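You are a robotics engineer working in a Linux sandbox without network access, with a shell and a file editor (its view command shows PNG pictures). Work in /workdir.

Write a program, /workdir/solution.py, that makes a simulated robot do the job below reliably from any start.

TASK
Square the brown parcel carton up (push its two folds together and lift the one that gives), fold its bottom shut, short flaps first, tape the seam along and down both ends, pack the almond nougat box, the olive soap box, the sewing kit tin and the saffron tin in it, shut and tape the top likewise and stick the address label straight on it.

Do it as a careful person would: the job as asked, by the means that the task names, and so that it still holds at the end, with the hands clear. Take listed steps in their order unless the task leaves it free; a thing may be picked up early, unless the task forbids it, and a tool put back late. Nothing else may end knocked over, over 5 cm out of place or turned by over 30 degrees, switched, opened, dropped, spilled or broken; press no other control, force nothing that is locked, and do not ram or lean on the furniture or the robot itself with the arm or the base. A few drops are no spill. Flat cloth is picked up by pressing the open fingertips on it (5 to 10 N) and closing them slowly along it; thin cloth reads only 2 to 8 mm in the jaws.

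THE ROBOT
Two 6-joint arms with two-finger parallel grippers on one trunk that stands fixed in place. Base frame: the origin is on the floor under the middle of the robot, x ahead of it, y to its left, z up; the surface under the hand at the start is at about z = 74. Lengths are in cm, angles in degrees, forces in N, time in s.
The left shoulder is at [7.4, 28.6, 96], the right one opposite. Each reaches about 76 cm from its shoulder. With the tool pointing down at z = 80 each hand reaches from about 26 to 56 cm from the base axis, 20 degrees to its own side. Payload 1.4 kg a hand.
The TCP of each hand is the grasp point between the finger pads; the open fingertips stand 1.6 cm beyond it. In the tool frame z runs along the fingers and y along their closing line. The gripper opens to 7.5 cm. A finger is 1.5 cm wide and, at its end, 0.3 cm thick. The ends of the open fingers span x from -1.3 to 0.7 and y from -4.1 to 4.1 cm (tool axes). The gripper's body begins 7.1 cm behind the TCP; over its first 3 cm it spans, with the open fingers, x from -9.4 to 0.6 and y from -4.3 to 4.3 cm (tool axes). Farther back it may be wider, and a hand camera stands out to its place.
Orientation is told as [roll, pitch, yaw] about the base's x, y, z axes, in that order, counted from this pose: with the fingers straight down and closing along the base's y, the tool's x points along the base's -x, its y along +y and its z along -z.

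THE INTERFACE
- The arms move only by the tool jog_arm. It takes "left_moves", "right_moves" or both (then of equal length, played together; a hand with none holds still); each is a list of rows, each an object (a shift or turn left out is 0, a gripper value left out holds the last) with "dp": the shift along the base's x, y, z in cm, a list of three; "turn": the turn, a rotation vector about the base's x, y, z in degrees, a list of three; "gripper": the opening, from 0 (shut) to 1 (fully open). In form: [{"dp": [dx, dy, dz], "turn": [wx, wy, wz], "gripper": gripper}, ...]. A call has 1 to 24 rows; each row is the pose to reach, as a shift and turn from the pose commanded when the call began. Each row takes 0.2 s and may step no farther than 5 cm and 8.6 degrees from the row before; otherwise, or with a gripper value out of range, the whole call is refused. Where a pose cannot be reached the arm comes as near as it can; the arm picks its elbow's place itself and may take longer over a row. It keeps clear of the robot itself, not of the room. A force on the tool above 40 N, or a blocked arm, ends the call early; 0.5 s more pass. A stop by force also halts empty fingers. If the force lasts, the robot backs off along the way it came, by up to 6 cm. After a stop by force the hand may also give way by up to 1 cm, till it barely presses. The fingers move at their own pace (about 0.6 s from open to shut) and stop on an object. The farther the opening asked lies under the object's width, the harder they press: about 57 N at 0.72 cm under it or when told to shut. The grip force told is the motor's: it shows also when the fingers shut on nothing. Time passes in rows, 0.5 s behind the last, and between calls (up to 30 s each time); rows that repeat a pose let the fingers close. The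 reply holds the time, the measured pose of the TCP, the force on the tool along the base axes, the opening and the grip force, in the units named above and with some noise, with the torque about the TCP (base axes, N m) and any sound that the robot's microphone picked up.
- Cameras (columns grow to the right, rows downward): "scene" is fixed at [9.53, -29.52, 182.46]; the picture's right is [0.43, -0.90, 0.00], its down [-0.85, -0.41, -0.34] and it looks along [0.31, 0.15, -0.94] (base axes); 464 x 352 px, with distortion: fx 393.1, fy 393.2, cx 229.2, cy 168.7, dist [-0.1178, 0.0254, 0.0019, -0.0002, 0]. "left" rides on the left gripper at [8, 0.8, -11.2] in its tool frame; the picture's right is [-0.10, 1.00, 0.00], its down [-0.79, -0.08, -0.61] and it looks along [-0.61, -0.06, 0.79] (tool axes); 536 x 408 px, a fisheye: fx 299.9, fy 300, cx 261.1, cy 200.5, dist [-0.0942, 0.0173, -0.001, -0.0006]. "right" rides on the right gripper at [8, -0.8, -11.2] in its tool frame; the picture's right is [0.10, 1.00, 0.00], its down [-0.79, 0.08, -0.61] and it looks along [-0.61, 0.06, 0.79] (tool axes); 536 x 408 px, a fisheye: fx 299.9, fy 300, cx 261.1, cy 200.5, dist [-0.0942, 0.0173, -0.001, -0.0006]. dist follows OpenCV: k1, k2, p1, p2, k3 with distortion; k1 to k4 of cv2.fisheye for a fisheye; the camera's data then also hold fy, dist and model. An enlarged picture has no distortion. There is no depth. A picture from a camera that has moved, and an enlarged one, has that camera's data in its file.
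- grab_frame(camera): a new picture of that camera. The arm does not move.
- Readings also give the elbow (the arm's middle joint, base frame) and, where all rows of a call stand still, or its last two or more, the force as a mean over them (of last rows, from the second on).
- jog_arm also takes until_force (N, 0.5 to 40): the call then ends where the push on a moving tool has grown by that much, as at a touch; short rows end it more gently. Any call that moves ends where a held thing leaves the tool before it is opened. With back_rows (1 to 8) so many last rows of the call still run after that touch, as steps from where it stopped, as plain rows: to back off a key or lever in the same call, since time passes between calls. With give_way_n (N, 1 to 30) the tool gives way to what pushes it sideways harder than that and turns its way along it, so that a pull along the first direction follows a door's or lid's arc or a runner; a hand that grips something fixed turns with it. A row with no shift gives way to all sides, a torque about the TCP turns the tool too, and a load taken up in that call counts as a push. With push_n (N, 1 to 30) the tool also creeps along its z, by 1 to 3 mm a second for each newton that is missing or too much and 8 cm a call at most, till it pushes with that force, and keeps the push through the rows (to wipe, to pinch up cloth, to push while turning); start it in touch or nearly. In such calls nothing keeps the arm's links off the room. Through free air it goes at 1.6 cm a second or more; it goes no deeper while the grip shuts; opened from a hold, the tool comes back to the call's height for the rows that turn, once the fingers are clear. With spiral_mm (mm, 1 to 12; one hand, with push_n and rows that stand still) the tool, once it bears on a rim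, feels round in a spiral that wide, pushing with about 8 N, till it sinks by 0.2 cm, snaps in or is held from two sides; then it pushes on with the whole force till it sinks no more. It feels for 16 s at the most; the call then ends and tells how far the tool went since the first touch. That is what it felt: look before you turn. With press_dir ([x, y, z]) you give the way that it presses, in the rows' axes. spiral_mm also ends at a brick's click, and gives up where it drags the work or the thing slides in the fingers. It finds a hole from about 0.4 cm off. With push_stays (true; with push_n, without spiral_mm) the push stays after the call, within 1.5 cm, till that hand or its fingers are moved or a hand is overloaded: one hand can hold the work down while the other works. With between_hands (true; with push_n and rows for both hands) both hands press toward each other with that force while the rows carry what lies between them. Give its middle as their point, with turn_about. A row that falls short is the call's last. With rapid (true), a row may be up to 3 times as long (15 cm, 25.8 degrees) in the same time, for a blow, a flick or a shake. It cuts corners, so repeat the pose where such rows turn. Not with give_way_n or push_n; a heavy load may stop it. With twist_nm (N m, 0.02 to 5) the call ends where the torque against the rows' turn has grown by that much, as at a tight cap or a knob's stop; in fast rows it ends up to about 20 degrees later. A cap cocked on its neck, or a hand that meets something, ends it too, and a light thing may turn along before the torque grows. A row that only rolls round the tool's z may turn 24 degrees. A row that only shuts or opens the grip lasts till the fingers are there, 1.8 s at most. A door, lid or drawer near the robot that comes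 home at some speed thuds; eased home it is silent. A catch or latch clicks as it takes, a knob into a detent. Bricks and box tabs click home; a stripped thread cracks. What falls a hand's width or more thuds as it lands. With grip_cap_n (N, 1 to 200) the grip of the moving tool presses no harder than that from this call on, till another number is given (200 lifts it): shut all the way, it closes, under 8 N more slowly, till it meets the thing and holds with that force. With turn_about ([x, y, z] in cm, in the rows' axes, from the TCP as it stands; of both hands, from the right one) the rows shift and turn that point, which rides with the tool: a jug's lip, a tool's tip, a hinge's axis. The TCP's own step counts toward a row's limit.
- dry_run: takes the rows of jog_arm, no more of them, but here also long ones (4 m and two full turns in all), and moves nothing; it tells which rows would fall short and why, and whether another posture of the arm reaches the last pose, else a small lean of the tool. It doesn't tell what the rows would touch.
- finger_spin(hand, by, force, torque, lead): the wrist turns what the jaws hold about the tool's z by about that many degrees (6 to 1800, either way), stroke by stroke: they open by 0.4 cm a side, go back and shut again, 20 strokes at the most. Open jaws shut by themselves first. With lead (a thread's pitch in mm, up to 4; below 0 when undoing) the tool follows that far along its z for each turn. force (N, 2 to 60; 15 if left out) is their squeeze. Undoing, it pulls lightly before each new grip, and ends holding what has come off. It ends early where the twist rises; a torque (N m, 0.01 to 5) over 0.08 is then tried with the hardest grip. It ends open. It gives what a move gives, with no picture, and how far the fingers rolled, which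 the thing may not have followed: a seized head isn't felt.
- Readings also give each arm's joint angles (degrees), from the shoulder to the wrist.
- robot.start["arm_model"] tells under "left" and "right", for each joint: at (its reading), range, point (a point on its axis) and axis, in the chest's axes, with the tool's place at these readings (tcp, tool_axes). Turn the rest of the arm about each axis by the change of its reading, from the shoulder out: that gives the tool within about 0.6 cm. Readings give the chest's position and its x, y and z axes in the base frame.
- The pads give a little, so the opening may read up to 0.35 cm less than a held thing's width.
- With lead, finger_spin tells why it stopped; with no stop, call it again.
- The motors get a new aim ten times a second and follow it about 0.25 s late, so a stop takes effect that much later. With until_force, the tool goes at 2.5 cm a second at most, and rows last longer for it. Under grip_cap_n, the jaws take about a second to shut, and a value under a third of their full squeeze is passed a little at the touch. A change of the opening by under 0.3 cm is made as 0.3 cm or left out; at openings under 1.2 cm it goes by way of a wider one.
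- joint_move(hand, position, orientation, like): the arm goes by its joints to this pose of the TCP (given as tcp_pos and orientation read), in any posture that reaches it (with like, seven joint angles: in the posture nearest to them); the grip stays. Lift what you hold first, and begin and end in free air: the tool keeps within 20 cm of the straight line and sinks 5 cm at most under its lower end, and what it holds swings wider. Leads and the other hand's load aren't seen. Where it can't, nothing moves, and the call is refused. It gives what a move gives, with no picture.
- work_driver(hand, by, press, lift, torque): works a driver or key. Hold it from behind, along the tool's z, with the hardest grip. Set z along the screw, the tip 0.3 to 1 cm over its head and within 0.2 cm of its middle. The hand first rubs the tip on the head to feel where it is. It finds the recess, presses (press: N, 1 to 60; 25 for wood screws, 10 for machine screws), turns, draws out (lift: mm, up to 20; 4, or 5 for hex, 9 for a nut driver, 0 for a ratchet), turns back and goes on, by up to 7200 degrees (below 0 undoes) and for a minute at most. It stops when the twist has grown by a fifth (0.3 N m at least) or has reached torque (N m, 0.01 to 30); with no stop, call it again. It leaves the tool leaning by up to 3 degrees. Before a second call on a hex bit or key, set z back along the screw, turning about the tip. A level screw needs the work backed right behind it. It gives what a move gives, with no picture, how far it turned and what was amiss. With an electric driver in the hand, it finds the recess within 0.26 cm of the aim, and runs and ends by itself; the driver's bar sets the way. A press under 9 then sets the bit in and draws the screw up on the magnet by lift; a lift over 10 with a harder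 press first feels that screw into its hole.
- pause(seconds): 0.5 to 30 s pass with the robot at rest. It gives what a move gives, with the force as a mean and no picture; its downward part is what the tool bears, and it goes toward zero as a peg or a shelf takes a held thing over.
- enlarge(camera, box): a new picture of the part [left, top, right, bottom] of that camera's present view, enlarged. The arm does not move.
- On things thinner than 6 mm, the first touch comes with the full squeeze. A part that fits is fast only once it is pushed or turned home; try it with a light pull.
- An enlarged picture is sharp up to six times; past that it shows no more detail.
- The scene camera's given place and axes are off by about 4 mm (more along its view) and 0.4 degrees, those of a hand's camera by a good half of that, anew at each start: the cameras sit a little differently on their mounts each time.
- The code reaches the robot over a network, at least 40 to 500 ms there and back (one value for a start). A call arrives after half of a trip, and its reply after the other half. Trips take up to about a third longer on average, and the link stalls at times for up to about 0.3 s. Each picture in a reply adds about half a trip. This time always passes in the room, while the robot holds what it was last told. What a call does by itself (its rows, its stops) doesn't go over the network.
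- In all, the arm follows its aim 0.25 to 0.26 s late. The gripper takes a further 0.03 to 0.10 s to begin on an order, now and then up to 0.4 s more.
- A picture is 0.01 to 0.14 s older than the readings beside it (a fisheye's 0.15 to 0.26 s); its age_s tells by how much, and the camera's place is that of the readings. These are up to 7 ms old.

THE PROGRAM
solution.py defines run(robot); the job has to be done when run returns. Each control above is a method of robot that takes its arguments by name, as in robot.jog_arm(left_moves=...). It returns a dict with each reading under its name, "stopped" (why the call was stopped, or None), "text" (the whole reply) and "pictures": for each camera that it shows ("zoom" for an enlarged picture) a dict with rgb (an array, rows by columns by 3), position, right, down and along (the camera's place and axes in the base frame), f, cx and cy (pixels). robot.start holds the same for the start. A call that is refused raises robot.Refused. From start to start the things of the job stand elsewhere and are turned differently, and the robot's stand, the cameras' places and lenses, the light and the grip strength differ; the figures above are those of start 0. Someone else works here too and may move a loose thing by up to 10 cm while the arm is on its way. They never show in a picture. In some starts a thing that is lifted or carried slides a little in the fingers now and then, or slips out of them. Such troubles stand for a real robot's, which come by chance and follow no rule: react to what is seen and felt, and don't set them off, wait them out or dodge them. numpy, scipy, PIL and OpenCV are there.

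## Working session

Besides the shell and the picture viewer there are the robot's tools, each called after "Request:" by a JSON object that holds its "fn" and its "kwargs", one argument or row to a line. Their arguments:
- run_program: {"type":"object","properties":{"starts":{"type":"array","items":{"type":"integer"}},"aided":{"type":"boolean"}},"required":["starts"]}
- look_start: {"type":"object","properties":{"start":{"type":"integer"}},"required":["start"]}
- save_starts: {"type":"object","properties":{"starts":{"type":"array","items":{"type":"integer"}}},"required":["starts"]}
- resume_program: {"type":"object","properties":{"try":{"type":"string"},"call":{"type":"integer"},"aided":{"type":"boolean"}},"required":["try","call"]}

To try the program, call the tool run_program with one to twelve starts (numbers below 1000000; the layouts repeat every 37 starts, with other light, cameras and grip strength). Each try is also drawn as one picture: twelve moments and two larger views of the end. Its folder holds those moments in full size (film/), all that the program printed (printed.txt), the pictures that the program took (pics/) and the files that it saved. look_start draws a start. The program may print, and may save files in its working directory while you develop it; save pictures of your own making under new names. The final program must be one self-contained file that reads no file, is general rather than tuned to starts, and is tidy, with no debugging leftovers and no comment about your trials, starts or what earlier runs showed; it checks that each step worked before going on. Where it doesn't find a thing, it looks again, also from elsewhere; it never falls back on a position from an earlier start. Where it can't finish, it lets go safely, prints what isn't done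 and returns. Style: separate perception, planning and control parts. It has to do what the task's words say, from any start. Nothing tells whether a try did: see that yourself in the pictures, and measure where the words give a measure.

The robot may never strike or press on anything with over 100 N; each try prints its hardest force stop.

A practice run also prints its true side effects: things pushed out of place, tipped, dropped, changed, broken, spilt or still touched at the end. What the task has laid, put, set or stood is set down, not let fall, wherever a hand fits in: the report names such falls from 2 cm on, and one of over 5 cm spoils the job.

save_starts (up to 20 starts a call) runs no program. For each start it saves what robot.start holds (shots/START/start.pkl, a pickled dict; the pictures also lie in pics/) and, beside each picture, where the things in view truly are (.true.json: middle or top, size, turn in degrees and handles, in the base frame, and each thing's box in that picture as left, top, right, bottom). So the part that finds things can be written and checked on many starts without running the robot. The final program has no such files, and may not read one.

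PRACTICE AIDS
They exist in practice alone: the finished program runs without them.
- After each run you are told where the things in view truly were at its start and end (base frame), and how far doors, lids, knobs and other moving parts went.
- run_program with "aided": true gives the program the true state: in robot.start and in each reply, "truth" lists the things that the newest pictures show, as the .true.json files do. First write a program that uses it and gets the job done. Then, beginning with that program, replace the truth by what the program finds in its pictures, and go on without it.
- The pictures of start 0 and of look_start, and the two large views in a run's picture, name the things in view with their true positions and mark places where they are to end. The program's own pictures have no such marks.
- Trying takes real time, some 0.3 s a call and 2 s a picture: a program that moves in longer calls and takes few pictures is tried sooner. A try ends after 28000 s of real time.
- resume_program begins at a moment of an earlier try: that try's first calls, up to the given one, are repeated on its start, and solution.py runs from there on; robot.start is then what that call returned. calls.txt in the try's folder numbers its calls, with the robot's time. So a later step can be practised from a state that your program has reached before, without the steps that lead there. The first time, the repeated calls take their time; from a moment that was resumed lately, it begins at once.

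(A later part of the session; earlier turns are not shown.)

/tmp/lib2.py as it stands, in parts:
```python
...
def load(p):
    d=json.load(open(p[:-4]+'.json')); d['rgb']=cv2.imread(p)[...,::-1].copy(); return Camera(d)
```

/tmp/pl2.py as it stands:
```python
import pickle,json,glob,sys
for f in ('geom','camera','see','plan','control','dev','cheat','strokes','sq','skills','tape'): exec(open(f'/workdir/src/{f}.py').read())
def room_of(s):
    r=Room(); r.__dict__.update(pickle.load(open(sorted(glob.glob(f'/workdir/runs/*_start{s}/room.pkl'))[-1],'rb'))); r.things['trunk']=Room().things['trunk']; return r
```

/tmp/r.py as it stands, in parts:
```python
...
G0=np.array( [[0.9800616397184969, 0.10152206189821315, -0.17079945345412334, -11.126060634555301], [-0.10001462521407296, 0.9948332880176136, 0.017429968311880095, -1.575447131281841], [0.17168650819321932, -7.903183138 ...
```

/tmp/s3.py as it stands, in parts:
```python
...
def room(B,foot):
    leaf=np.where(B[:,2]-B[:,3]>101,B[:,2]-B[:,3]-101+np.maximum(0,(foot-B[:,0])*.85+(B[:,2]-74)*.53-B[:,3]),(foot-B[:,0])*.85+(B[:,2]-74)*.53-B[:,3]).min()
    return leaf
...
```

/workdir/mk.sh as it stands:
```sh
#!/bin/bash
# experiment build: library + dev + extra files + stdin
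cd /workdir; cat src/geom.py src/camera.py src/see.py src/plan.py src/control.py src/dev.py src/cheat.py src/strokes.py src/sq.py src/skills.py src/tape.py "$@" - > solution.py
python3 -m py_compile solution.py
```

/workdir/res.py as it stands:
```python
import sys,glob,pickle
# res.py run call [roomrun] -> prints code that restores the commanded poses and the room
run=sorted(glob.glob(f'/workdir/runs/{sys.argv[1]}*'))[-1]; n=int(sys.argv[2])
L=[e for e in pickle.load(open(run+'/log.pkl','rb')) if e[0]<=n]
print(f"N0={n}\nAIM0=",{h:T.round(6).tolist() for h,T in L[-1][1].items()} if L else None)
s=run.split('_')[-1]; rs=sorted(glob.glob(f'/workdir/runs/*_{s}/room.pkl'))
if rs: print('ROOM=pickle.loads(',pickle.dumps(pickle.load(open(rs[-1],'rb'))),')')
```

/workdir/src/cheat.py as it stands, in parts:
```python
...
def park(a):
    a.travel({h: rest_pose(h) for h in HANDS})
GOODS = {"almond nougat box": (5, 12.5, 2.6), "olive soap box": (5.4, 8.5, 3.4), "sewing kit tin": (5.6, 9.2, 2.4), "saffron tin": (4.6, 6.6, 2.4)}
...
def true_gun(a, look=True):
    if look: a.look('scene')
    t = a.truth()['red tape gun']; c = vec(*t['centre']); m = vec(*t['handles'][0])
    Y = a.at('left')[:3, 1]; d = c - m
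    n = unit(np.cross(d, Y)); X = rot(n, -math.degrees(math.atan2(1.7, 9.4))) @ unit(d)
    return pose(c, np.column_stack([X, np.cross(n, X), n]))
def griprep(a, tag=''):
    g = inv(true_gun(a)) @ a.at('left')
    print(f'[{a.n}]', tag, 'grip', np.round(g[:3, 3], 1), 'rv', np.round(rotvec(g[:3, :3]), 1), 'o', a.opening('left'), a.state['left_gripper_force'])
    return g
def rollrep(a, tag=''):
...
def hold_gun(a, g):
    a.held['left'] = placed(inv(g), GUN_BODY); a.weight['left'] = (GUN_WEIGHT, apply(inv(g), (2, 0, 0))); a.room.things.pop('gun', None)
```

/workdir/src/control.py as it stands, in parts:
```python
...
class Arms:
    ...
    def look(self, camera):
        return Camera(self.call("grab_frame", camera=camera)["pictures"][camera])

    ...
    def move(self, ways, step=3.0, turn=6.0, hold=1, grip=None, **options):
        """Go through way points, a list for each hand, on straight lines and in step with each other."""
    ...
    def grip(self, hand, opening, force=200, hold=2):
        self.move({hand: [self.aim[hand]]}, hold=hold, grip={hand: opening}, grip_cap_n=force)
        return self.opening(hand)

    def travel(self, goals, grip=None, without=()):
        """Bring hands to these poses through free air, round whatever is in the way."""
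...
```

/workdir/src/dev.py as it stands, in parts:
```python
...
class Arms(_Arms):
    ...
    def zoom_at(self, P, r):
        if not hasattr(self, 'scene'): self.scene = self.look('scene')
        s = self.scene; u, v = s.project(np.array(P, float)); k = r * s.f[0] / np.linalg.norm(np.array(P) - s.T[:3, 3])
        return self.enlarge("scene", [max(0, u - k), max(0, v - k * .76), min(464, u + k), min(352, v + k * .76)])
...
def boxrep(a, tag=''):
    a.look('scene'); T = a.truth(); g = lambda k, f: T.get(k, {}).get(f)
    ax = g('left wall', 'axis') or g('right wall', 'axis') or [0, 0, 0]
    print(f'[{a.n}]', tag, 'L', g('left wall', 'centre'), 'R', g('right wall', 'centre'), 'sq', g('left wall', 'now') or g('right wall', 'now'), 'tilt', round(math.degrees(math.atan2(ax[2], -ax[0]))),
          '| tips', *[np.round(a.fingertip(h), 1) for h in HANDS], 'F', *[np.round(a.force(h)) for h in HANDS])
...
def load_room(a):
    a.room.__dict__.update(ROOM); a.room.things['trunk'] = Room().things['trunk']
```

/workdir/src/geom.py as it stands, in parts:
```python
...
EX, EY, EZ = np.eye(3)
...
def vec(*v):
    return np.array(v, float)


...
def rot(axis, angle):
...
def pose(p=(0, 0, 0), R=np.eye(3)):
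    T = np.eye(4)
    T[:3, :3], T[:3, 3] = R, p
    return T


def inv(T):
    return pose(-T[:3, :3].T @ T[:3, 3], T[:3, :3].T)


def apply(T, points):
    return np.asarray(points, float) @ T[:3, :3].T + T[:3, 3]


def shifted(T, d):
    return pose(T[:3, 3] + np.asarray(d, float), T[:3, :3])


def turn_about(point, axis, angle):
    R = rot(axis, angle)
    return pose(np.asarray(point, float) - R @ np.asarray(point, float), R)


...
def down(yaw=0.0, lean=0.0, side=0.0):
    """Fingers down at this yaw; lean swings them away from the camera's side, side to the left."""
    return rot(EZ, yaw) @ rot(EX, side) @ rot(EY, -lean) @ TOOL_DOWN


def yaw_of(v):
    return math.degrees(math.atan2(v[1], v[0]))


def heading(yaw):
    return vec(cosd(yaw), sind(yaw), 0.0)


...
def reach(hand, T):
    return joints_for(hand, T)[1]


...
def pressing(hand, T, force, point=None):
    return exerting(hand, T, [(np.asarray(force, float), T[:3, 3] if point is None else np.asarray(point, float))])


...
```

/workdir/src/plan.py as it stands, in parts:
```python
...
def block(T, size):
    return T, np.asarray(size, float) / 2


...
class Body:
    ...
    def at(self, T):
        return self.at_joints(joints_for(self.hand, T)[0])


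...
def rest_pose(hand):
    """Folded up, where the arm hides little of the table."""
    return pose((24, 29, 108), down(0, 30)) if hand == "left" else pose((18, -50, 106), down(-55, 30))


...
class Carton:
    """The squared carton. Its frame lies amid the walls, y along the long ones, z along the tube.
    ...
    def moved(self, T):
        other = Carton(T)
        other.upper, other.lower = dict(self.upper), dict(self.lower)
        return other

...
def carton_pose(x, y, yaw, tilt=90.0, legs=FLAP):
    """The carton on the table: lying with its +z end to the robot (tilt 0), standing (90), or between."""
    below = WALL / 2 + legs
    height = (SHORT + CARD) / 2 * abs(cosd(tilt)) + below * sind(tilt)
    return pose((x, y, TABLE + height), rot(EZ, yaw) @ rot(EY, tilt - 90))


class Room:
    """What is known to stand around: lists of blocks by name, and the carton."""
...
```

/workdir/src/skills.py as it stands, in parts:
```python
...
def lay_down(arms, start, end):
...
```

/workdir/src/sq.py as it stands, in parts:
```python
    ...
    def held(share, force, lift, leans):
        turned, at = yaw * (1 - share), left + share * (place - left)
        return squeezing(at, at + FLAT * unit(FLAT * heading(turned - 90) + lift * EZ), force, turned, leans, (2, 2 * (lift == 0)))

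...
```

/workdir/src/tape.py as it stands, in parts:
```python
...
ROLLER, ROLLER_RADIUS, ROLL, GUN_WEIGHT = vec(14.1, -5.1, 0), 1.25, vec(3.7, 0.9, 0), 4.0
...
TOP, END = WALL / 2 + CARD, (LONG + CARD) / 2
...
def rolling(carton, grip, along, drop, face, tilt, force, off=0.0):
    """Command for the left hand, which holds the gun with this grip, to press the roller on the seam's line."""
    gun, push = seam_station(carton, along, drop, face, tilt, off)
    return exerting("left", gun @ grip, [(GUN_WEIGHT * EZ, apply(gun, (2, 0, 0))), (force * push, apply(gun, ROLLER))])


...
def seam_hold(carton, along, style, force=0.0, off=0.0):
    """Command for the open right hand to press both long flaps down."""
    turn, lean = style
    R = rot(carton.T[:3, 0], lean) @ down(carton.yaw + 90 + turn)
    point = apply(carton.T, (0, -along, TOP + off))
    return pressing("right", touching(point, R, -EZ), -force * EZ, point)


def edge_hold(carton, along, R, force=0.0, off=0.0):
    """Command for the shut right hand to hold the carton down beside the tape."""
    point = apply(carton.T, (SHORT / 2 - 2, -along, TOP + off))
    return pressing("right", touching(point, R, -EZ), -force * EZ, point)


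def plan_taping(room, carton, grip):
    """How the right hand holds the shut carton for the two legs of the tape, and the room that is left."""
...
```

Request:
{"fn": "resume_program", "kwargs": {
  "try": "104_start7",
  "call": 87,
  "aided": true
}}

```text
start 7: the program ran to its end; ended at 322 s after 81 calls; force stops 0; side effects: parcel gun is still touched; picture: runs/105_start7/film.png
truly, at the start (base frame, cm): brown parcel carton middle [46.0, 4.5, 74.2], turned -90.0 degrees; almond nougat box middle [60.4, -43.7, 75.3], turned -1.0 degrees; brown parcel carton inside top [41.5, 4.5, 82.8], turned -90.0 degrees; olive soap box middle [39.0, -31.2, 75.7], turned -88.0 degrees; sewing kit tin middle [51.2, -30.5, 75.2], turned -71.0 degrees; saffron tin middle [36.4, -46.7, 75.2], turned -98.0 degrees; address label middle [50.5, 42.5, 81.5], turned -90.0 degrees; drawer front panel middle [38.3, -70.0, 77.6], turned -90.0 degrees; softener insert middle [42.5, -53.6, 75.9], turned -87.0 degrees; label feeder middle [53.1, 42.5, 77.7], turned -90.0 degrees; liquid detergent gate middle [55.0, -54.0, 76.8], turned -85.0 degrees; red tape gun middle [49.4, 26.5, 76.9], turned 0.0 degrees; soap drawer body middle [54.6, -70.0, 76.4], turned -90.0 degrees; bleach insert middle [41.5, -85.9, 75.9], turned -94.0 degrees; brown parcel carton left bottom flap middle [37.0, 8.0, 74.9], turned to 0.0 degrees (shut 90.0, open 0.0); brown parcel carton left wall middle [46.0, 8.0, 74.9], turned to 2.0 degrees (shut 90.0, open 0.0)
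truly, at the end (base frame, cm): brown parcel carton middle [36.7, 6.7, 87.6], turned -139.0 degrees; almond nougat box middle [60.4, -43.7, 75.3], turned -1.0 degrees; brown parcel carton inside top [42.5, 0.2, 92.1], turned -139.0 degrees; olive soap box middle [39.0, -31.2, 75.7], turned -88.0 degrees; sewing kit tin middle [51.2, -30.5, 75.2], turned -71.0 degrees; saffron tin middle [36.4, -46.7, 75.2], turned -98.0 degrees; address label middle [50.5, 42.5, 81.5], turned -90.0 degrees; red tape gun middle [46.0, 32.3, 105.1], turned 105.0 degrees; brown parcel carton left bottom flap middle [48.6, 5.4, 92.2], turned to 91.8 degrees (shut 90.0, open 0.0); brown parcel carton front bottom flap middle [39.6, 3.4, 92.7], turned to 90.4 degrees (shut 90.0, open 0.0); brown parcel carton left wall middle [51.8, 8.4, 87.6], turned to 91.6 degrees (shut 90.0, open 0.0); brown parcel carton back bottom flap middle [45.7, -2.8, 92.7], turned to 90.3 degrees (shut 90.0, open 0.0); softener insert middle [42.5, -53.6, 75.9], turned -87.0 degrees; label feeder middle [53.1, 42.5, 77.7], turned -90.0 degrees; drawer front panel middle [38.3, -70.0, 77.6], turned -90.0 degrees; brown parcel carton right bottom flap middle [36.6, -4.8, 91.5], turned to 101.1 degrees (shut 90.0, open 0.0)
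truly, parts that move: brown parcel carton left bottom flap turns from 90 (shut) to 0 (open) degrees: 0 at the start, 0 to 91.9 on the way, 91.8 at the end; brown parcel carton left wall turns from 90 (shut) to 0 (open) degrees: 2 at the start, 2 to 91.7 on the way, 91.6 at the end; brown parcel carton front bottom flap turns from 90 (shut) to 0 (open) degrees: 53.2 at the start, 53.2 to 90.4 on the way, 90.4 at the end; brown parcel carton back bottom flap turns from 90 (shut) to 0 (open) degrees: 53.2 at the start, 53.2 to 90.4 on the way, 90.3 at the end; brown parcel carton back wall turns from 90 (shut) to 0 (open) degrees: 88.2 at the start, 88.2 to 88.4 on the way, 88.4 at the end; brown parcel carton right bottom flap turns from 90 (shut) to 0 (open) degrees: 101.1 at the start, 101.1 to 101.1 on the way, 101.1 at the end; brown parcel carton right wall turns from 90 (shut) to 0 (open) degrees: 91.8 at the start, 91.6 to 91.8 on the way, 91.6 at the end; brown parcel carton right top flap turns from 90 (shut) to 0 (open) degrees: -0 at the start, -0 to -0 on the way, -0 at the end
[90] -12 8 -90 -52 0 s -15.9 n -0.4 z -8.4 g -52 side -0 [('f', 90, [-8.6, -0.2]), ('b', 87, [8.8, 0.1])]
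[92] -12 8 -90 -52 5 s -13.5 n -0.5 z -8.4 g -52 side -0 
[94] -12 6 -90 -52 5 s -13.6 n -0.7 z -7.2 g -52 side -1 
[96] -12 5 -90 -52 5 s -13.5 n -0.4 z -5.9 g -52 side -0 
[98] -12 4 -90 -52 5 s -13.5 n -0.4 z -4.4 g -52 side -0  rip
[100] -12 2 -90 -52 5 s -13.6 n -0.5 z -2.9 g -52 side -1 
[102] -12 0 -90 -52 5 s -13.5 n -0.6 z -1.5 g -52 side -1  rip
[104] -12 -1 -90 -50 4 s -13.0 n -0.5 z 0.4 g -51 side -1  rip
[106] -12 -2 -90 -45 1 s -13.0 n -0.5 z 2.0 g -46 side -1 
[108] -10 0 0 -35 0 s -10.9 n -0.3 z 1.5 g -34 side -0 
[110] -10 0 0 -32 6 s -10.5 n -0.3 z 1.0 g -32 side 0 [('f', 90, [-8.8, -0.2]), ('b', 90, [8.6, 0.1])]
[112] -12 0 0 -32 6 s -10.5 n -0.3 z 1.1 g -32 side -1 
[114] -9 0 0 -25 6 s -9.6 n 0.1 z 1.0 g -23 side 1  rip
[116] -7 0 0 -25 6 s -7.6 n 0.1 z 1.1 g -23 side 1  rip
[118] -5 0 0 -25 6 s -5.7 n 0.2 z 1.1 g -23 side 1  rip
[120] -3 0 0 -25 6 s -3.7 n 0.4 z 1.1 g -23 side 1  rip
[123] edge s -3.6 n 0.2 z 1.1 g -23 side 1 [('b', 90, [8.6, 0.1]), ('f', 90, [-8.8, -0.2])]
[125] -1 0 0 -2 6 s -2.0 n 0.6 z 1.1 g 1 side 1 
[127] 1 0 0 2 6 s 0.2 n 0.5 z 1.1 g 5 side 1  rip
[129] 3 0 0 6 6 s 1.9 n 0.4 z 1.1 g 10 side 1  rip
[131] 5 0 0 10 6 s 3.5 n 0.6 z 1.1 g 15 side 1  rip
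[133] 7 0 0 14 6 s 5.3 n 0.2 z 1.1 g 19 side 1  rip
[135] 9 0 0 18 6 s 6.9 n 0.6 z 1.1 g 24 side 1  rip
[137] 11 0 0 22 6 s 8.5 n 0.5 z 1.1 g 29 side 1  rip
[139] 12 0 0 24 6 s 9.5 n 0.6 z 1.2 g 31 side 1 
[141] 12 0 45 36 3 s 9.9 n 0.6 z 1.2 g 45 side 0 
[143] 12 1 90 46 0 s 13.1 n 1.9 z 0.5 g 52 side 4 
[145] 12 2 90 46 5 s 8.5 n 0.3 z 1.1 g 58 side -2 
[147] 12 3 90 46 5 s 7.2 n -0.1 z 1.0 g 61 side -2  rip
[149] 12 4 90 46 5 s 6.6 n 0.1 z 1.2 g 64 side -2 
[151] 12 6 90 46 5 s 6.2 n 0.3 z 1.1 g 65 side -2  rip
[153] 12 8 90 46 5 s 5.8 n 0.6 z 1.2 g 68 side -1 
[155] 12 6 90 40 0 s 11.6 n 2.9 z 1.3 g 55 side 5 [('b', 90, [8.6, 0.1]), ('f', 90, [-8.7, -0.1])] rip
  HEARD 158 snap
[159] 12 4 90 40 0 s 19.2 n 0.7 z -5.1 g 46 side 2 [('b', 90, [8.6, 0.1]), ('f', 90, [-8.6, -0.2])] snap
[161] 12 0 90 30 0 s 22.8 n 0.5 z -1.5 g 37 side 1 
  STOP 162 stopped in row 11 (right hand): the arm was blocked; the commanded pose is now the measured one
  HEARD 163 snap
```

```bash
cd /workdir; cat > /tmp/m.py <<'E'
import sys,glob
from PIL import Image
# m.py run cols width names...
run=sorted(glob.glob(f'/workdir/runs/{sys.argv[1]}*'))[-1]; cols=int(sys.argv[2]); w=int(sys.argv[3]); h=int(w*.76)
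F=[]
for n in sys.argv[4:]:
    pat,_,sl=n.partition('@'); L=sorted(glob.glob(f'{run}/{pat}' if '/' in pat else f'{run}/pics/*{pat}*.png'))
    F+= L if not sl else ([L[int(sl)]] if ':' not in sl else L[slice(*[int(v) if v else None for v in sl.split(':')])])
W=Image.new('RGB',(w*cols,h*((len(F)+cols-1)//cols)))
for k,f in enumerate(F): W.paste(Image.open(f).convert('RGB').resize((w,h),Image.LANCZOS),(w*(k%cols),h*(k//cols)))
W.save('/workdir/v/m.png'); print([f.split('/')[-1] for f in F])
E
python3 /tmp/m.py 105 2 620 zoom scene@-3:-1; tail -8 runs/105_start7/calls.txt | cut -c1-200
```

```text
['186_zoom.png', '197_zoom.png', '188_scene.png', '190_scene.png']
161 306.8 s grab_frame
162 309.6 s jog_arm
163 314.7 s jog_arm
164 315.8 s jog_arm
165 320.6 s jog_arm
166 322.0 s jog_arm
167 322.0 s grab_frame
168 322.1 s enlarge
```

View /workdir/v/m.png

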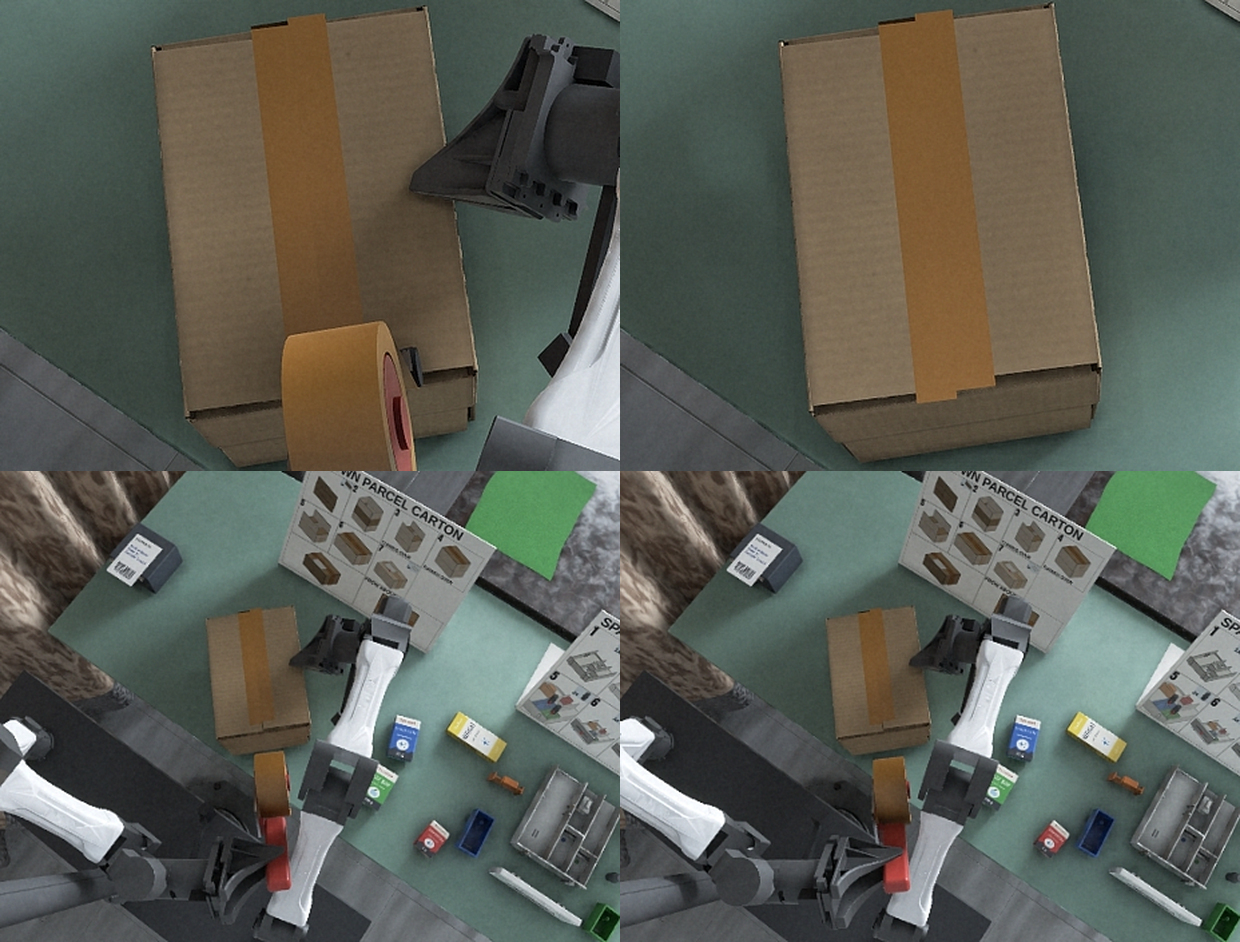

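```bash
cd /workdir
./mk.sh /tmp/r.py <<'E'
def run(robot):
    a=Arms(robot,Room()); load_room(a); g=G0; hold_gun(a,g)
    c=a.room.carton=Carton(carton_pose(42.3,0.5,-47.3),90,0)
    seam,edge,sp=plan_taping(a.room,c,g)
    g=inv(true_gun(a))@a.at('left'); N=[0]
    def go(*sts):
        cc=c.moved(c.T@pose((N[0],0,0)))
        a.move({'left':[rolling(cc,g,*st) for st in sts]},step=1,turn=4,hold=0); h=list(a.heard); rollrep(a,' '.join(f'{v:.0f}' for v in sts[-1][:5])); return h
    for N[0] in (4,3,2.3,1.6):
        go((-END,4.5,-90,-40,0,2))
        if go((-END,4.5,-90,-40,5),(-END,.5,-90,-40,5)): break
        go((-END,.5,-90,-40,0,2))
    go((-END,-1,-90,-40,4),(-END,-2.5,-90,-38,1),(-10.5,0,0,-35,0,1),(-10.5,0,0,-32,6))
    go((-3,0,0,-25,6))
    a.move({'right':[seam_hold(c,*seam,0,0),seam_hold(c,*seam,0,3)]},step=2,hold=0)
    a.move({'right':[edge_hold(c,*edge,0,3),edge_hold(c,*edge,0),edge_hold(c,*edge,12)]},step=2,hold=1,grip={'right':0}); rollrep(a,'edge')
    N[0]=0
    go((END,0,0,20,6)); go((END+3.5,0,0,25,5)); go((END,4,90,44,0,2.5))
    go((END,4,90,44,5)); go((END,1.5,90,44,5)); go((END,5.5,90,44,5))
    for t in (34,24,14): go((END,5.5,90,t,4))
    go((END,4,90,30,0,2.5)); a.zoom_at(c.T[:3,3],20)
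    go((END,-9,90,15,0,2.5)); go((-10,-8,0,-10,0))
    a.travel({'right':rest_pose('right')}); a.look('scene'); a.zoom_at(c.T[:3,3],20)
E
```

```text
(no output)
```

Request:
{"fn": "resume_program", "kwargs": {
  "try": "104_start7",
  "call": 87,
  "aided": true
}}

```text
start 7: the program ran to its end; ended at 330 s after 61 calls; force stops 0; side effects: parcel gun is still touched; picture: runs/106_start7/film.png
truly, at the start (base frame, cm): brown parcel carton middle [46.0, 4.5, 74.2], turned -90.0 degrees; almond nougat box middle [60.4, -43.7, 75.3], turned -1.0 degrees; brown parcel carton inside top [41.5, 4.5, 82.8], turned -90.0 degrees; olive soap box middle [39.0, -31.2, 75.7], turned -88.0 degrees; sewing kit tin middle [51.2, -30.5, 75.2], turned -71.0 degrees; saffron tin middle [36.4, -46.7, 75.2], turned -98.0 degrees; address label middle [50.5, 42.5, 81.5], turned -90.0 degrees; drawer front panel middle [38.3, -70.0, 77.6], turned -90.0 degrees; softener insert middle [42.5, -53.6, 75.9], turned -87.0 degrees; label feeder middle [53.1, 42.5, 77.7], turned -90.0 degrees; liquid detergent gate middle [55.0, -54.0, 76.8], turned -85.0 degrees; red tape gun middle [49.4, 26.5, 76.9], turned 0.0 degrees; soap drawer body middle [54.6, -70.0, 76.4], turned -90.0 degrees; bleach insert middle [41.5, -85.9, 75.9], turned -94.0 degrees; brown parcel carton left bottom flap middle [37.0, 8.0, 74.9], turned to 0.0 degrees (shut 90.0, open 0.0); brown parcel carton left wall middle [46.0, 8.0, 74.9], turned to 2.0 degrees (shut 90.0, open 0.0)
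truly, at the end (base frame, cm): brown parcel carton middle [36.9, 6.3, 87.6], turned -139.0 degrees; almond nougat box middle [60.4, -43.7, 75.3], turned -1.0 degrees; brown parcel carton inside top [42.5, -0.3, 92.1], turned -139.0 degrees; olive soap box middle [39.0, -31.2, 75.7], turned -88.0 degrees; sewing kit tin middle [51.2, -30.5, 75.2], turned -71.0 degrees; saffron tin middle [36.4, -46.7, 75.2], turned -98.0 degrees; address label middle [50.5, 42.5, 81.5], turned -90.0 degrees; red tape gun middle [54.5, 12.1, 114.5], turned -145.0 degrees; brown parcel carton left bottom flap middle [48.6, 4.9, 92.2], turned to 91.1 degrees (shut 90.0, open 0.0); brown parcel carton front bottom flap middle [39.7, 3.0, 92.7], turned to 90.3 degrees (shut 90.0, open 0.0); brown parcel carton back bottom flap middle [45.6, -3.4, 92.7], turned to 90.3 degrees (shut 90.0, open 0.0); brown parcel carton left wall middle [51.9, 7.7, 87.6], turned to 90.8 degrees (shut 90.0, open 0.0); softener insert middle [42.5, -53.6, 75.9], turned -87.0 degrees; drawer front panel middle [38.3, -70.0, 77.6], turned -90.0 degrees; brown parcel carton right bottom flap middle [36.5, -5.4, 91.5], turned to 101.0 degrees (shut 90.0, open 0.0); brown parcel carton back wall middle [48.4, -6.7, 87.6], turned to 89.2 degrees (shut 90.0, open 0.0)
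truly, parts that move: brown parcel carton left bottom flap turns from 90 (shut) to 0 (open) degrees: 0 at the start, 0 to 91.3 on the way, 91.1 at the end; brown parcel carton left wall turns from 90 (shut) to 0 (open) degrees: 2 at the start, 2 to 91.8 on the way, 90.8 at the end; brown parcel carton right bottom flap turns from 90 (shut) to 0 (open) degrees: 101.1 at the start, 101 to 101.1 on the way, 101 at the end; brown parcel carton front bottom flap turns from 90 (shut) to 0 (open) degrees: 90.4 at the start, 90.3 to 90.4 on the way, 90.3 at the end; brown parcel carton back bottom flap turns from 90 (shut) to 0 (open) degrees: 87 at the start, 87 to 90.3 on the way, 90.3 at the end; brown parcel carton right wall turns from 90 (shut) to 0 (open) degrees: 91.8 at the start, 90.8 to 91.8 on the way, 90.8 at the end; brown parcel carton back wall turns from 90 (shut) to 0 (open) degrees: 88.2 at the start, 88.2 to 89.2 on the way, 89.2 at the end; brown parcel carton right top flap turns from 90 (shut) to 0 (open) degrees: -0 at the start, -0 to -0 on the way, -0 at the end
[90] -12 4 -90 -40 0 s -15.8 n 3.7 z -5.2 g -39 side -0 [('f', 90, [-8.6, -0.2]), ('b', 87, [8.8, 0.1])]
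[92] -12 0 -90 -40 5 s -13.5 n 3.4 z -1.9 g -40 side -1 
[94] -12 0 -90 -40 0 s -15.6 n 4.0 z -0.8 g -39 side 0 
[96] -12 4 -90 -40 0 s -15.8 n 3.2 z -5.0 g -38 side 0 
[98] -12 0 -90 -40 5 s -13.6 n 2.4 z -1.9 g -40 side -1 
[100] -12 0 -90 -40 0 s -15.7 n 3.2 z -0.8 g -39 side 0 
[102] -12 4 -90 -40 0 s -15.7 n 2.8 z -4.6 g -38 side 1 
[104] -12 0 -90 -40 5 s -13.4 n 1.8 z -1.5 g -41 side -1 
[106] -12 0 -90 -40 0 s -15.3 n 2.1 z -1.1 g -38 side -0 
[108] -12 4 -90 -40 0 s -15.8 n 1.7 z -4.8 g -38 side 0 
[110] -12 0 -90 -40 5 s -13.5 n 1.1 z -1.6 g -40 side -1 [('b', 87, [8.8, 0.1]), ('f', 90, [-8.6, -0.2])] rip rip
[112] -10 0 0 -32 6 s -10.6 n 1.3 z 1.1 g -32 side -0 [('f', 90, [-8.8, -0.2]), ('b', 90, [8.6, 0.1])] rip
[114] -3 0 0 -25 6 s -3.6 n 1.6 z 1.1 g -23 side 1 
[117] edge s -3.6 n 1.6 z 1.1 g -23 side 1 [('b', 90, [8.6, 0.1]), ('f', 90, [-8.8, -0.2])]
  HEARD 118 snap
[120] 12 0 0 20 6 s 10.3 n 0.6 z 1.2 g 26 side 1  snap rip
  HEARD 121 snap
[122] 16 0 0 25 5 s 14.2 n -1.9 z -3.1 g 31 side -5 [('b', 90, [8.6, 0.1]), ('f', 90, [-8.7, -0.1])] snap
[124] 12 4 90 44 0 s 14.9 n 0.7 z -5.0 g 50 side 1 
[126] 12 4 90 44 5 s 13.7 n 1.0 z -4.7 g 50 side 2  rip
[128] 12 2 90 44 5 s 13.7 n 0.8 z -3.3 g 49 side 2  rip
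[130] 12 6 90 44 5 s 13.7 n 1.0 z -6.1 g 48 side 2  rip
  HEARD 131 snap
[132] 12 6 90 34 4 s 13.8 n 0.8 z -6.2 g 39 side 2  snap
[134] 12 6 90 24 4 s 14.4 n 1.3 z -5.0 g 27 side 3 [('b', 90, [8.6, 0.1]), ('f', 90, [-8.7, 0.0])]
[136] 12 6 90 14 4 s 15.1 n 1.3 z -4.4 g 16 side 3 [('b', 90, [8.6, 0.1]), ('f', 90, [-8.7, 0.1])]
[138] 12 4 90 30 0 s 15.5 n -0.1 z -5.3 g 34 side -0 
[142] 12 -9 90 15 0 s 15.8 n -0.3 z 7.1 g 19 side -1 
[145] -10 -8 0 -10 0 s -9.5 n -0.6 z 8.4 g -9 side -1
```

```bash
cd /workdir
cat >> src/tape.py <<'E'


def return_gun(arms, home, grip):
    """Let the gun swing part of the way back in the fingers, stand its nose on the table and lay it down."""
    yaw, nose = yaw_of(home[:3, 0]), apply(home, (15.3, 0, -2.9))
    handle = apply(home, (grip[0, 3] - 0.5, -1.7, 0))

    def hanging(x, z, lean):
        return pressing("left", pose((x, handle[1], z), down(yaw, lean)), GUN_WEIGHT * EZ)

    def lowering(tilt, lean, force, up=0.0):
        at = apply(turn_about(nose, home[:3, 1], tilt), handle) + up * EZ
        return pressing("left", pose(at, down(yaw, lean)), force * EZ)

    arms.travel({"left": pose((52, handle[1], 114), down(yaw, 105))}); griprep(arms)
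    arms.held["left"] = arms.weight["left"] = None
    arms.grip("left", 0, 15, hold=3)
    arms.move({"left": [hanging(48, 108, 60), hanging(45, 106, 28)]}, step=1.5, turn=4, hold=2); griprep(arms, 'back')
    arms.grip("left", 0, 200, hold=3)
    arms.move({"left": [lowering(66, 70, 6, 5), lowering(66, 70, 1)]}, step=1.5, turn=4, hold=2); griprep(arms, 'nose'); print(apply(true_gun(arms, False), (15.3, 0, -2.9)), nose)
    arms.move({"left": [lowering(55, 60, -1), lowering(45, 40, -1)]}, step=1.5, turn=4, grip={"left": 0}, grip_cap_n=18); griprep(arms, '45')
    arms.move({"left": [lowering(tilt, lean, 0) for tilt, lean in ((35, 22), (25, 8), (12, 0), (0, 0))]}, step=1.5, turn=4, hold=2); griprep(arms, '0')
    arms.grip("left", 6)
    arms.move({"left": [shifted(arms.aim["left"], 9 * EZ)]})
    arms.room.things["gun"] = gun_blocks(home)


def gun_blocks(gun):
    return [block(gun @ pose(middle), size) for middle, size in
            (((-9, -1.7, 0), (13, 3, 3)), (ROLL, (11, 11, 5.8)), ((12, -3.5, 0), (7, 6, 5.8)))]
E
python3 res.py 106_start7 148 > /tmp/r.py;  python3 -c "
import pickle; print('G0=np.array(',pickle.load(open('runs/103_start7/g.pkl','rb')).tolist(),')')" >> /tmp/r.py
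./mk.sh /tmp/r.py <<'E'
def run(robot):
    a=Arms(robot,Room()); load_room(a); g=G0; hold_gun(a,g)
    c=a.room.carton=Carton(carton_pose(42.5,-.3,-49),90,0)
    return_gun(a,a.room.gun,g); park(a)
    lay_down(a,(42.5,-.3,-49),(46,0,-25)); park(a); boxrep(a)
E
```

```text
(no output)
```

Request:
{"fn": "resume_program", "kwargs": {
  "try": "106_start7",
  "call": 148,
  "aided": true
}}

```text
start 7: the program ran to its end; ended at 387 s after 28 calls; force stops 0; side effects: none; picture: runs/107_start7/film.png
truly, at the start (base frame, cm): brown parcel carton middle [46.0, 4.5, 74.2], turned -90.0 degrees; almond nougat box middle [60.4, -43.7, 75.3], turned -1.0 degrees; brown parcel carton inside top [41.5, 4.5, 82.8], turned -90.0 degrees; olive soap box middle [39.0, -31.2, 75.7], turned -88.0 degrees; sewing kit tin middle [51.2, -30.5, 75.2], turned -71.0 degrees; saffron tin middle [36.4, -46.7, 75.2], turned -98.0 degrees; address label middle [50.5, 42.5, 81.5], turned -90.0 degrees; drawer front panel middle [38.3, -70.0, 77.6], turned -90.0 degrees; softener insert middle [42.5, -53.6, 75.9], turned -87.0 degrees; label feeder middle [53.1, 42.5, 77.7], turned -90.0 degrees; liquid detergent gate middle [55.0, -54.0, 76.8], turned -85.0 degrees; red tape gun middle [49.4, 26.5, 76.9], turned 0.0 degrees; soap drawer body middle [54.6, -70.0, 76.4], turned -90.0 degrees; bleach insert middle [41.5, -85.9, 75.9], turned -94.0 degrees; brown parcel carton left bottom flap middle [37.0, 8.0, 74.9], turned to 0.0 degrees (shut 90.0, open 0.0); brown parcel carton left wall middle [46.0, 8.0, 74.9], turned to 2.0 degrees (shut 90.0, open 0.0)
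truly, at the end (base frame, cm): brown parcel carton middle [46.8, -0.2, 91.5], turned -114.0 degrees; almond nougat box middle [60.4, -43.7, 75.3], turned -1.0 degrees; olive soap box middle [39.0, -31.2, 75.7], turned -88.0 degrees; sewing kit tin middle [51.2, -30.5, 75.2], turned -71.0 degrees; saffron tin middle [36.4, -46.7, 75.2], turned -98.0 degrees; address label middle [50.5, 42.5, 81.5], turned -90.0 degrees; brown parcel carton front top flap middle [38.2, 3.5, 91.5], turned to 1.0 degrees (shut 90.0, open 0.0); brown parcel carton left top flap middle [43.5, 14.6, 82.9], turned to 1.3 degrees (shut 90.0, open 0.0); softener insert middle [42.5, -53.6, 75.9], turned -87.0 degrees; drawer front panel middle [38.3, -70.0, 77.6], turned -90.0 degrees; brown parcel carton left wall middle [51.7, 11.1, 82.9], turned to 90.8 degrees (shut 90.0, open 0.0); red tape gun middle [49.1, 25.9, 76.9], turned -4.0 degrees; brown parcel carton back top flap middle [38.3, 3.8, 74.3], turned to 1.1 degrees (shut 90.0, open 0.0); label feeder middle [53.1, 42.5, 77.7], turned -90.0 degrees
truly, parts that move: brown parcel carton left bottom flap turns from 90 (shut) to 0 (open) degrees: 0 at the start, 0 to 91.3 on the way, 90.4 at the end; brown parcel carton left wall turns from 90 (shut) to 0 (open) degrees: 2 at the start, 2 to 91.8 on the way, 90.8 at the end; brown parcel carton right bottom flap turns from 90 (shut) to 0 (open) degrees: 101.1 at the start, 98.9 to 101.1 on the way, 98.9 at the end; brown parcel carton front bottom flap turns from 90 (shut) to 0 (open) degrees: 90.4 at the start, 90.3 to 90.4 on the way, 90.3 at the end; brown parcel carton back bottom flap turns from 90 (shut) to 0 (open) degrees: 87 at the start, 87 to 90.3 on the way, 90.3 at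 the end; brown parcel carton right wall turns from 90 (shut) to 0 (open) degrees: 91.8 at the start, 90.8 to 91.8 on the way, 90.8 at the end; brown parcel carton back wall turns from 90 (shut) to 0 (open) degrees: 88.2 at the start, 88.2 to 89.2 on the way, 89.2 at the end; brown parcel carton right top flap turns from 90 (shut) to 0 (open) degrees: -0 at the start, -0 to -0 on the way, -0 at the end
[150]  grip [-11.   -1.7  -1.3] rv [ -0.6 -11.4  -5.7] o 2.19 52.4
[153] back grip [-10.8  -1.6  -1. ] rv [ 1.3 41.2 -3.5] o 2.2 17.1
[156] nose grip [-11.5  -1.7  -0.8] rv [ 1.2 41.8 -3.2] o 2.19 52.3
[63.67 27.49 73.99] [64.7 26.5 74. ]
[158] 45 grip [-11.3  -2.   -0.3] rv [-0.3 86.8  0.3] o 2.2 16.9
[160] 0 grip [-10.8  -1.9   0.5] rv [ -7.1 179.7   0. ] o 2.2 16.4
left 1.3524788643035706 [ 0.02 -0.91 -0.42]
right 1.458917835115253 [ 0.49  0.66 -0.56]
[168] pinched L [51.8, 7.6, 87.6] R [33.2, -8.1, 87.6] sq 90.8 tilt 90 | tips [48.4 11.4 87.6] [29.1 -3.7 88.2] F [10.  9. -1.] [-12. -11.   0.]
[170] hang L [53.5, 10.0, 88.2] R [43.0, -12.0, 89.1] sq 90.8 tilt 160 | tips [52.  10.5 94.3] [ 40.6 -10.9  94.8] F [ 8. 12. -2.] [ -8. -12.  -0.]
[172] laid L [51.8, 11.1, 82.9] R [42.0, -11.3, 82.8] sq 90.8 tilt 180 | tips [52.1 10.6 88.7] [ 41.2 -11.1  88.8] F [ 4. 14.  2.] [ -4. -13.   2.]
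[174] free L [51.7, 11.1, 82.9] R [42.0, -11.3, 82.8] sq 90.8 tilt 180 | tips [53.3 13.7 87.9] [ 39.7 -13.9  88.1] F [-2. -2.  0.] [ 4.  1. -2.]
[176]  L [51.7, 11.1, 82.9] R None sq 90.8 tilt 180 | tips [ 24.8  28.8 106.3] [ 18.7 -50.8 104.6] F [1. 0. 2.] [ 1.  1. -2.]
```

```bash
cd /workdir
cat > /tmp/t4.py <<'E'
exec(open('/tmp/pl2.py').read())
def truth(s):
    T={}
    for f in glob.glob(f'/workdir/shots/{s}/pics/*.true.json'):
        d=json.load(open(f)); d=d if isinstance(d,list) else d.get('things',d)
        T.update({t['name'].replace('brown parcel carton ',''):t for t in d})
    return T
if __name__=='__main__':
  for s in range(37):
    T=truth(s); o=''
    for k in GOODS:
        if k not in T: o+=' | '+' '*22; continue
        t=T[k]; best=[]
        for lean in (0,-10,10,20,30,40):
          for side in (0,-12,12):
            for fl in (90,-90):
                R=down(t['yaw']+fl,lean,0); R=rot(heading(t['yaw']+fl),side)@R
                sp=max(min(reach('right',pose(vec(*t['centre'])+dz*EZ+d*heading(t['yaw']+90),R)) for dz in (.6,6)) for d in (0,-2,2))
                if sp>3: best.append((abs(lean)+2*abs(side),lean,side))
        b=min(best)[1:] if best else 'NONE'
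        o+=f" | {t['centre'][0]:3.0f} {t['centre'][1]:3.0f} {t['yaw']:4.0f} {str(b).replace(' ',''):9}"
    print(f'{s:2}',o)
E
python3 /tmp/t4.py
```

```text
 0  |  30 -40   96 (0,0)     |  44 -32  -84 (0,0)     |  55 -32  -89 (0,0)     |  59 -43   84 (20,0)   
 1  |  44 -51  -75 (0,0)     |  39 -35 -173 (0,0)     |  59 -41  -42 (0,0)     |  58 -27  -28 (0,0)    
 2  |  35 -33   27 (0,0)     |  27 -21 -179 (0,0)     |  47 -31  -78 (0,0)     |  58 -33  173 (0,0)    
 3  |  51 -40   83 (0,0)     |  47 -28  -90 (0,0)     |  59 -26  -62 (10,0)    |  70 -40  122 (40,-12) 
 4  |  47 -53  112 (0,0)     |  35 -49    1 (0,0)     |  25 -43  164 (0,0)     |  54 -36  -25 (0,0)    
 5  |  46 -35  -72 (0,0)     |  33 -28   17 (0,0)     |  64 -33   71 (20,0)    |  64 -13 -153 NONE     
 6  |  35 -40  -64 (0,0)     |  58 -48   24 (20,0)    |  51 -37  -82 (0,0)     |  30 -30 -130 (0,0)    
 7  |  60 -44   -1 (0,-12)   |  39 -31  -88 (0,0)     |  51 -30  -71 (0,0)     |  36 -47  -98 (0,0)    
 8  |  46 -52  177 (0,0)     |  50 -40  107 (0,0)     |  69 -39   77 (40,0)    |  66 -28  113 (30,0)   
 9  |  34 -50  109 (0,0)     |  53 -49 -166 (0,0)     |  41 -36  -76 (0,0)     |  62 -42  -94 (20,0)   
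10  |  34 -35 -104 (0,0)     |  30 -22  -97 (0,0)     |  45 -25  -86 (0,0)     |  56 -37  -65 (0,0)    
11  |  38 -53  -78 (0,0)     |  36 -40 -143 (0,0)     |  60 -44  -87 (20,0)    |  57 -53 -161 (20,0)   
12  |  33 -49   73 (0,0)     |  35 -37   41 (0,0)     |  63 -33  -97 (20,0)    |  46 -44   94 (0,0)    
13  |  30 -38 -138 (0,0)     |  37 -25  147 (0,0)     |  54 -27 -110 (0,0)     |  42 -37 -127 (0,0)    
14  |  31 -30  -79 (0,0)     |  28 -19  -62 (0,0)     |  44 -23 -175 (0,0)     |  55 -34  -93 (0,0)    
15  |  32 -47 -152 (0,0)     |  36 -34  -89 (0,0)     |  54 -36   39 (0,0)     |  47 -48  169 (0,0)    
16  |  38 -38  -85 (0,0)     |  29 -24 -113 (0,0)     |  58 -12 -151 (0,-12)   |  57 -32 -121 (10,0)   
17  |  46 -45  -98 (0,0)     |  61 -38 -139 (20,0)    |  69 -50   84 (40,0)    |  70 -26 -154 NONE     
18  |  30 -35  -88 (0,0)     |  35 -27   72 (0,0)     |  54 -27 -151 (0,0)     |  44 -38   39 (0,0)    
19  |  27 -38   31 (0,0)     |  32 -24  166 (0,0)     |  56 -34 -158 (0,0)     |  44 -34 -137 (0,0)    
20  |  34 -38   50 (0,0)     |  33 -24 -172 (0,0)     |  48 -28  -80 (0,0)     |  54 -39  -69 (0,0)    
21  |  48 -33  -58 (0,0)     |  34 -30 -128 (0,0)     |  70 -31   71 (40,0)    |  62 -45  102 (30,0)   
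22  |  22 -51 -176 (0,0)     |  35 -35   50 (0,0)     |  56 -34 -117 (0,0)     |  42 -46 -112 (0,0)    
23  |  51 -31   77 (0,0)     |  38 -41  -57 (0,0)     |  35 -22   20 (0,0)     |  63 -40   32 (30,0)   
24  |  36 -38  -15 (0,0)     |  26 -26  -91 (0,0)     |  50 -22  -78 (0,0)     |  50 -38   85 (0,0)    
25  |  54 -30  -53 (0,0)     |  36 -37   11 (0,0)     |  56 -43  -67 (10,0)    |  27 -35  -95 (0,0)    
26  |  34 -48   83 (0,0)     |  34 -36  115 (0,0)     |  56 -38   -3 (0,0)     |  46 -42   41 (0,0)    
27  |  57 -49  180 (-10,0)   |  29 -37   46 (0,0)     |  57 -34   81 (10,0)    |  43 -42   94 (0,0)    
28  |  49 -41   76 (0,0)     |  38 -30  -84 (0,0)     |  56 -32  -85 (10,0)    |  65 -41  179 NONE     
29  |  31 -47   60 (0,0)     |  50 -51 -160 (0,0)     |  55 -38  -77 (0,0)     |  45 -39 -180 (0,0)    
30  |  42 -43  135 (0,0)     |  44 -31  -88 (0,0)     |  69 -36   85 (40,0)    |  60 -40  -95 (20,0)   
31  |  38 -52   94 (0,0)     |  42 -41 -154 (0,0)     |  53 -41  -92 (0,0)     |  64 -48  -65 (40,0)   
32  |  36 -39   91 (0,0)     |  32 -30  -89 (0,0)     |  48 -36  171 (0,0)     |  58 -48  175 (0,-12)  
33  |  30 -35  -88 (0,0)     |  44 -38  -57 (0,0)     |  41 -26  -80 (0,0)     |  54 -36 -111 (0,0)    
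34  |  33 -43   94 (0,0)     |  34 -35  -86 (0,0)     |  50 -30   29 (0,0)     |  54 -43  173 (0,0)    
35  |  50 -33  110 (0,0)     |  43 -21  -95 (0,0)     |  64 -19   83 (30,0)    |  62 -28 -161 (0,-12)  
36  |  28 -41 -161 (0,0)     |  40 -52  -35 (0,0)     |  58 -36  -86 (10,0)    |  57 -58  -71 (30,0)   
```

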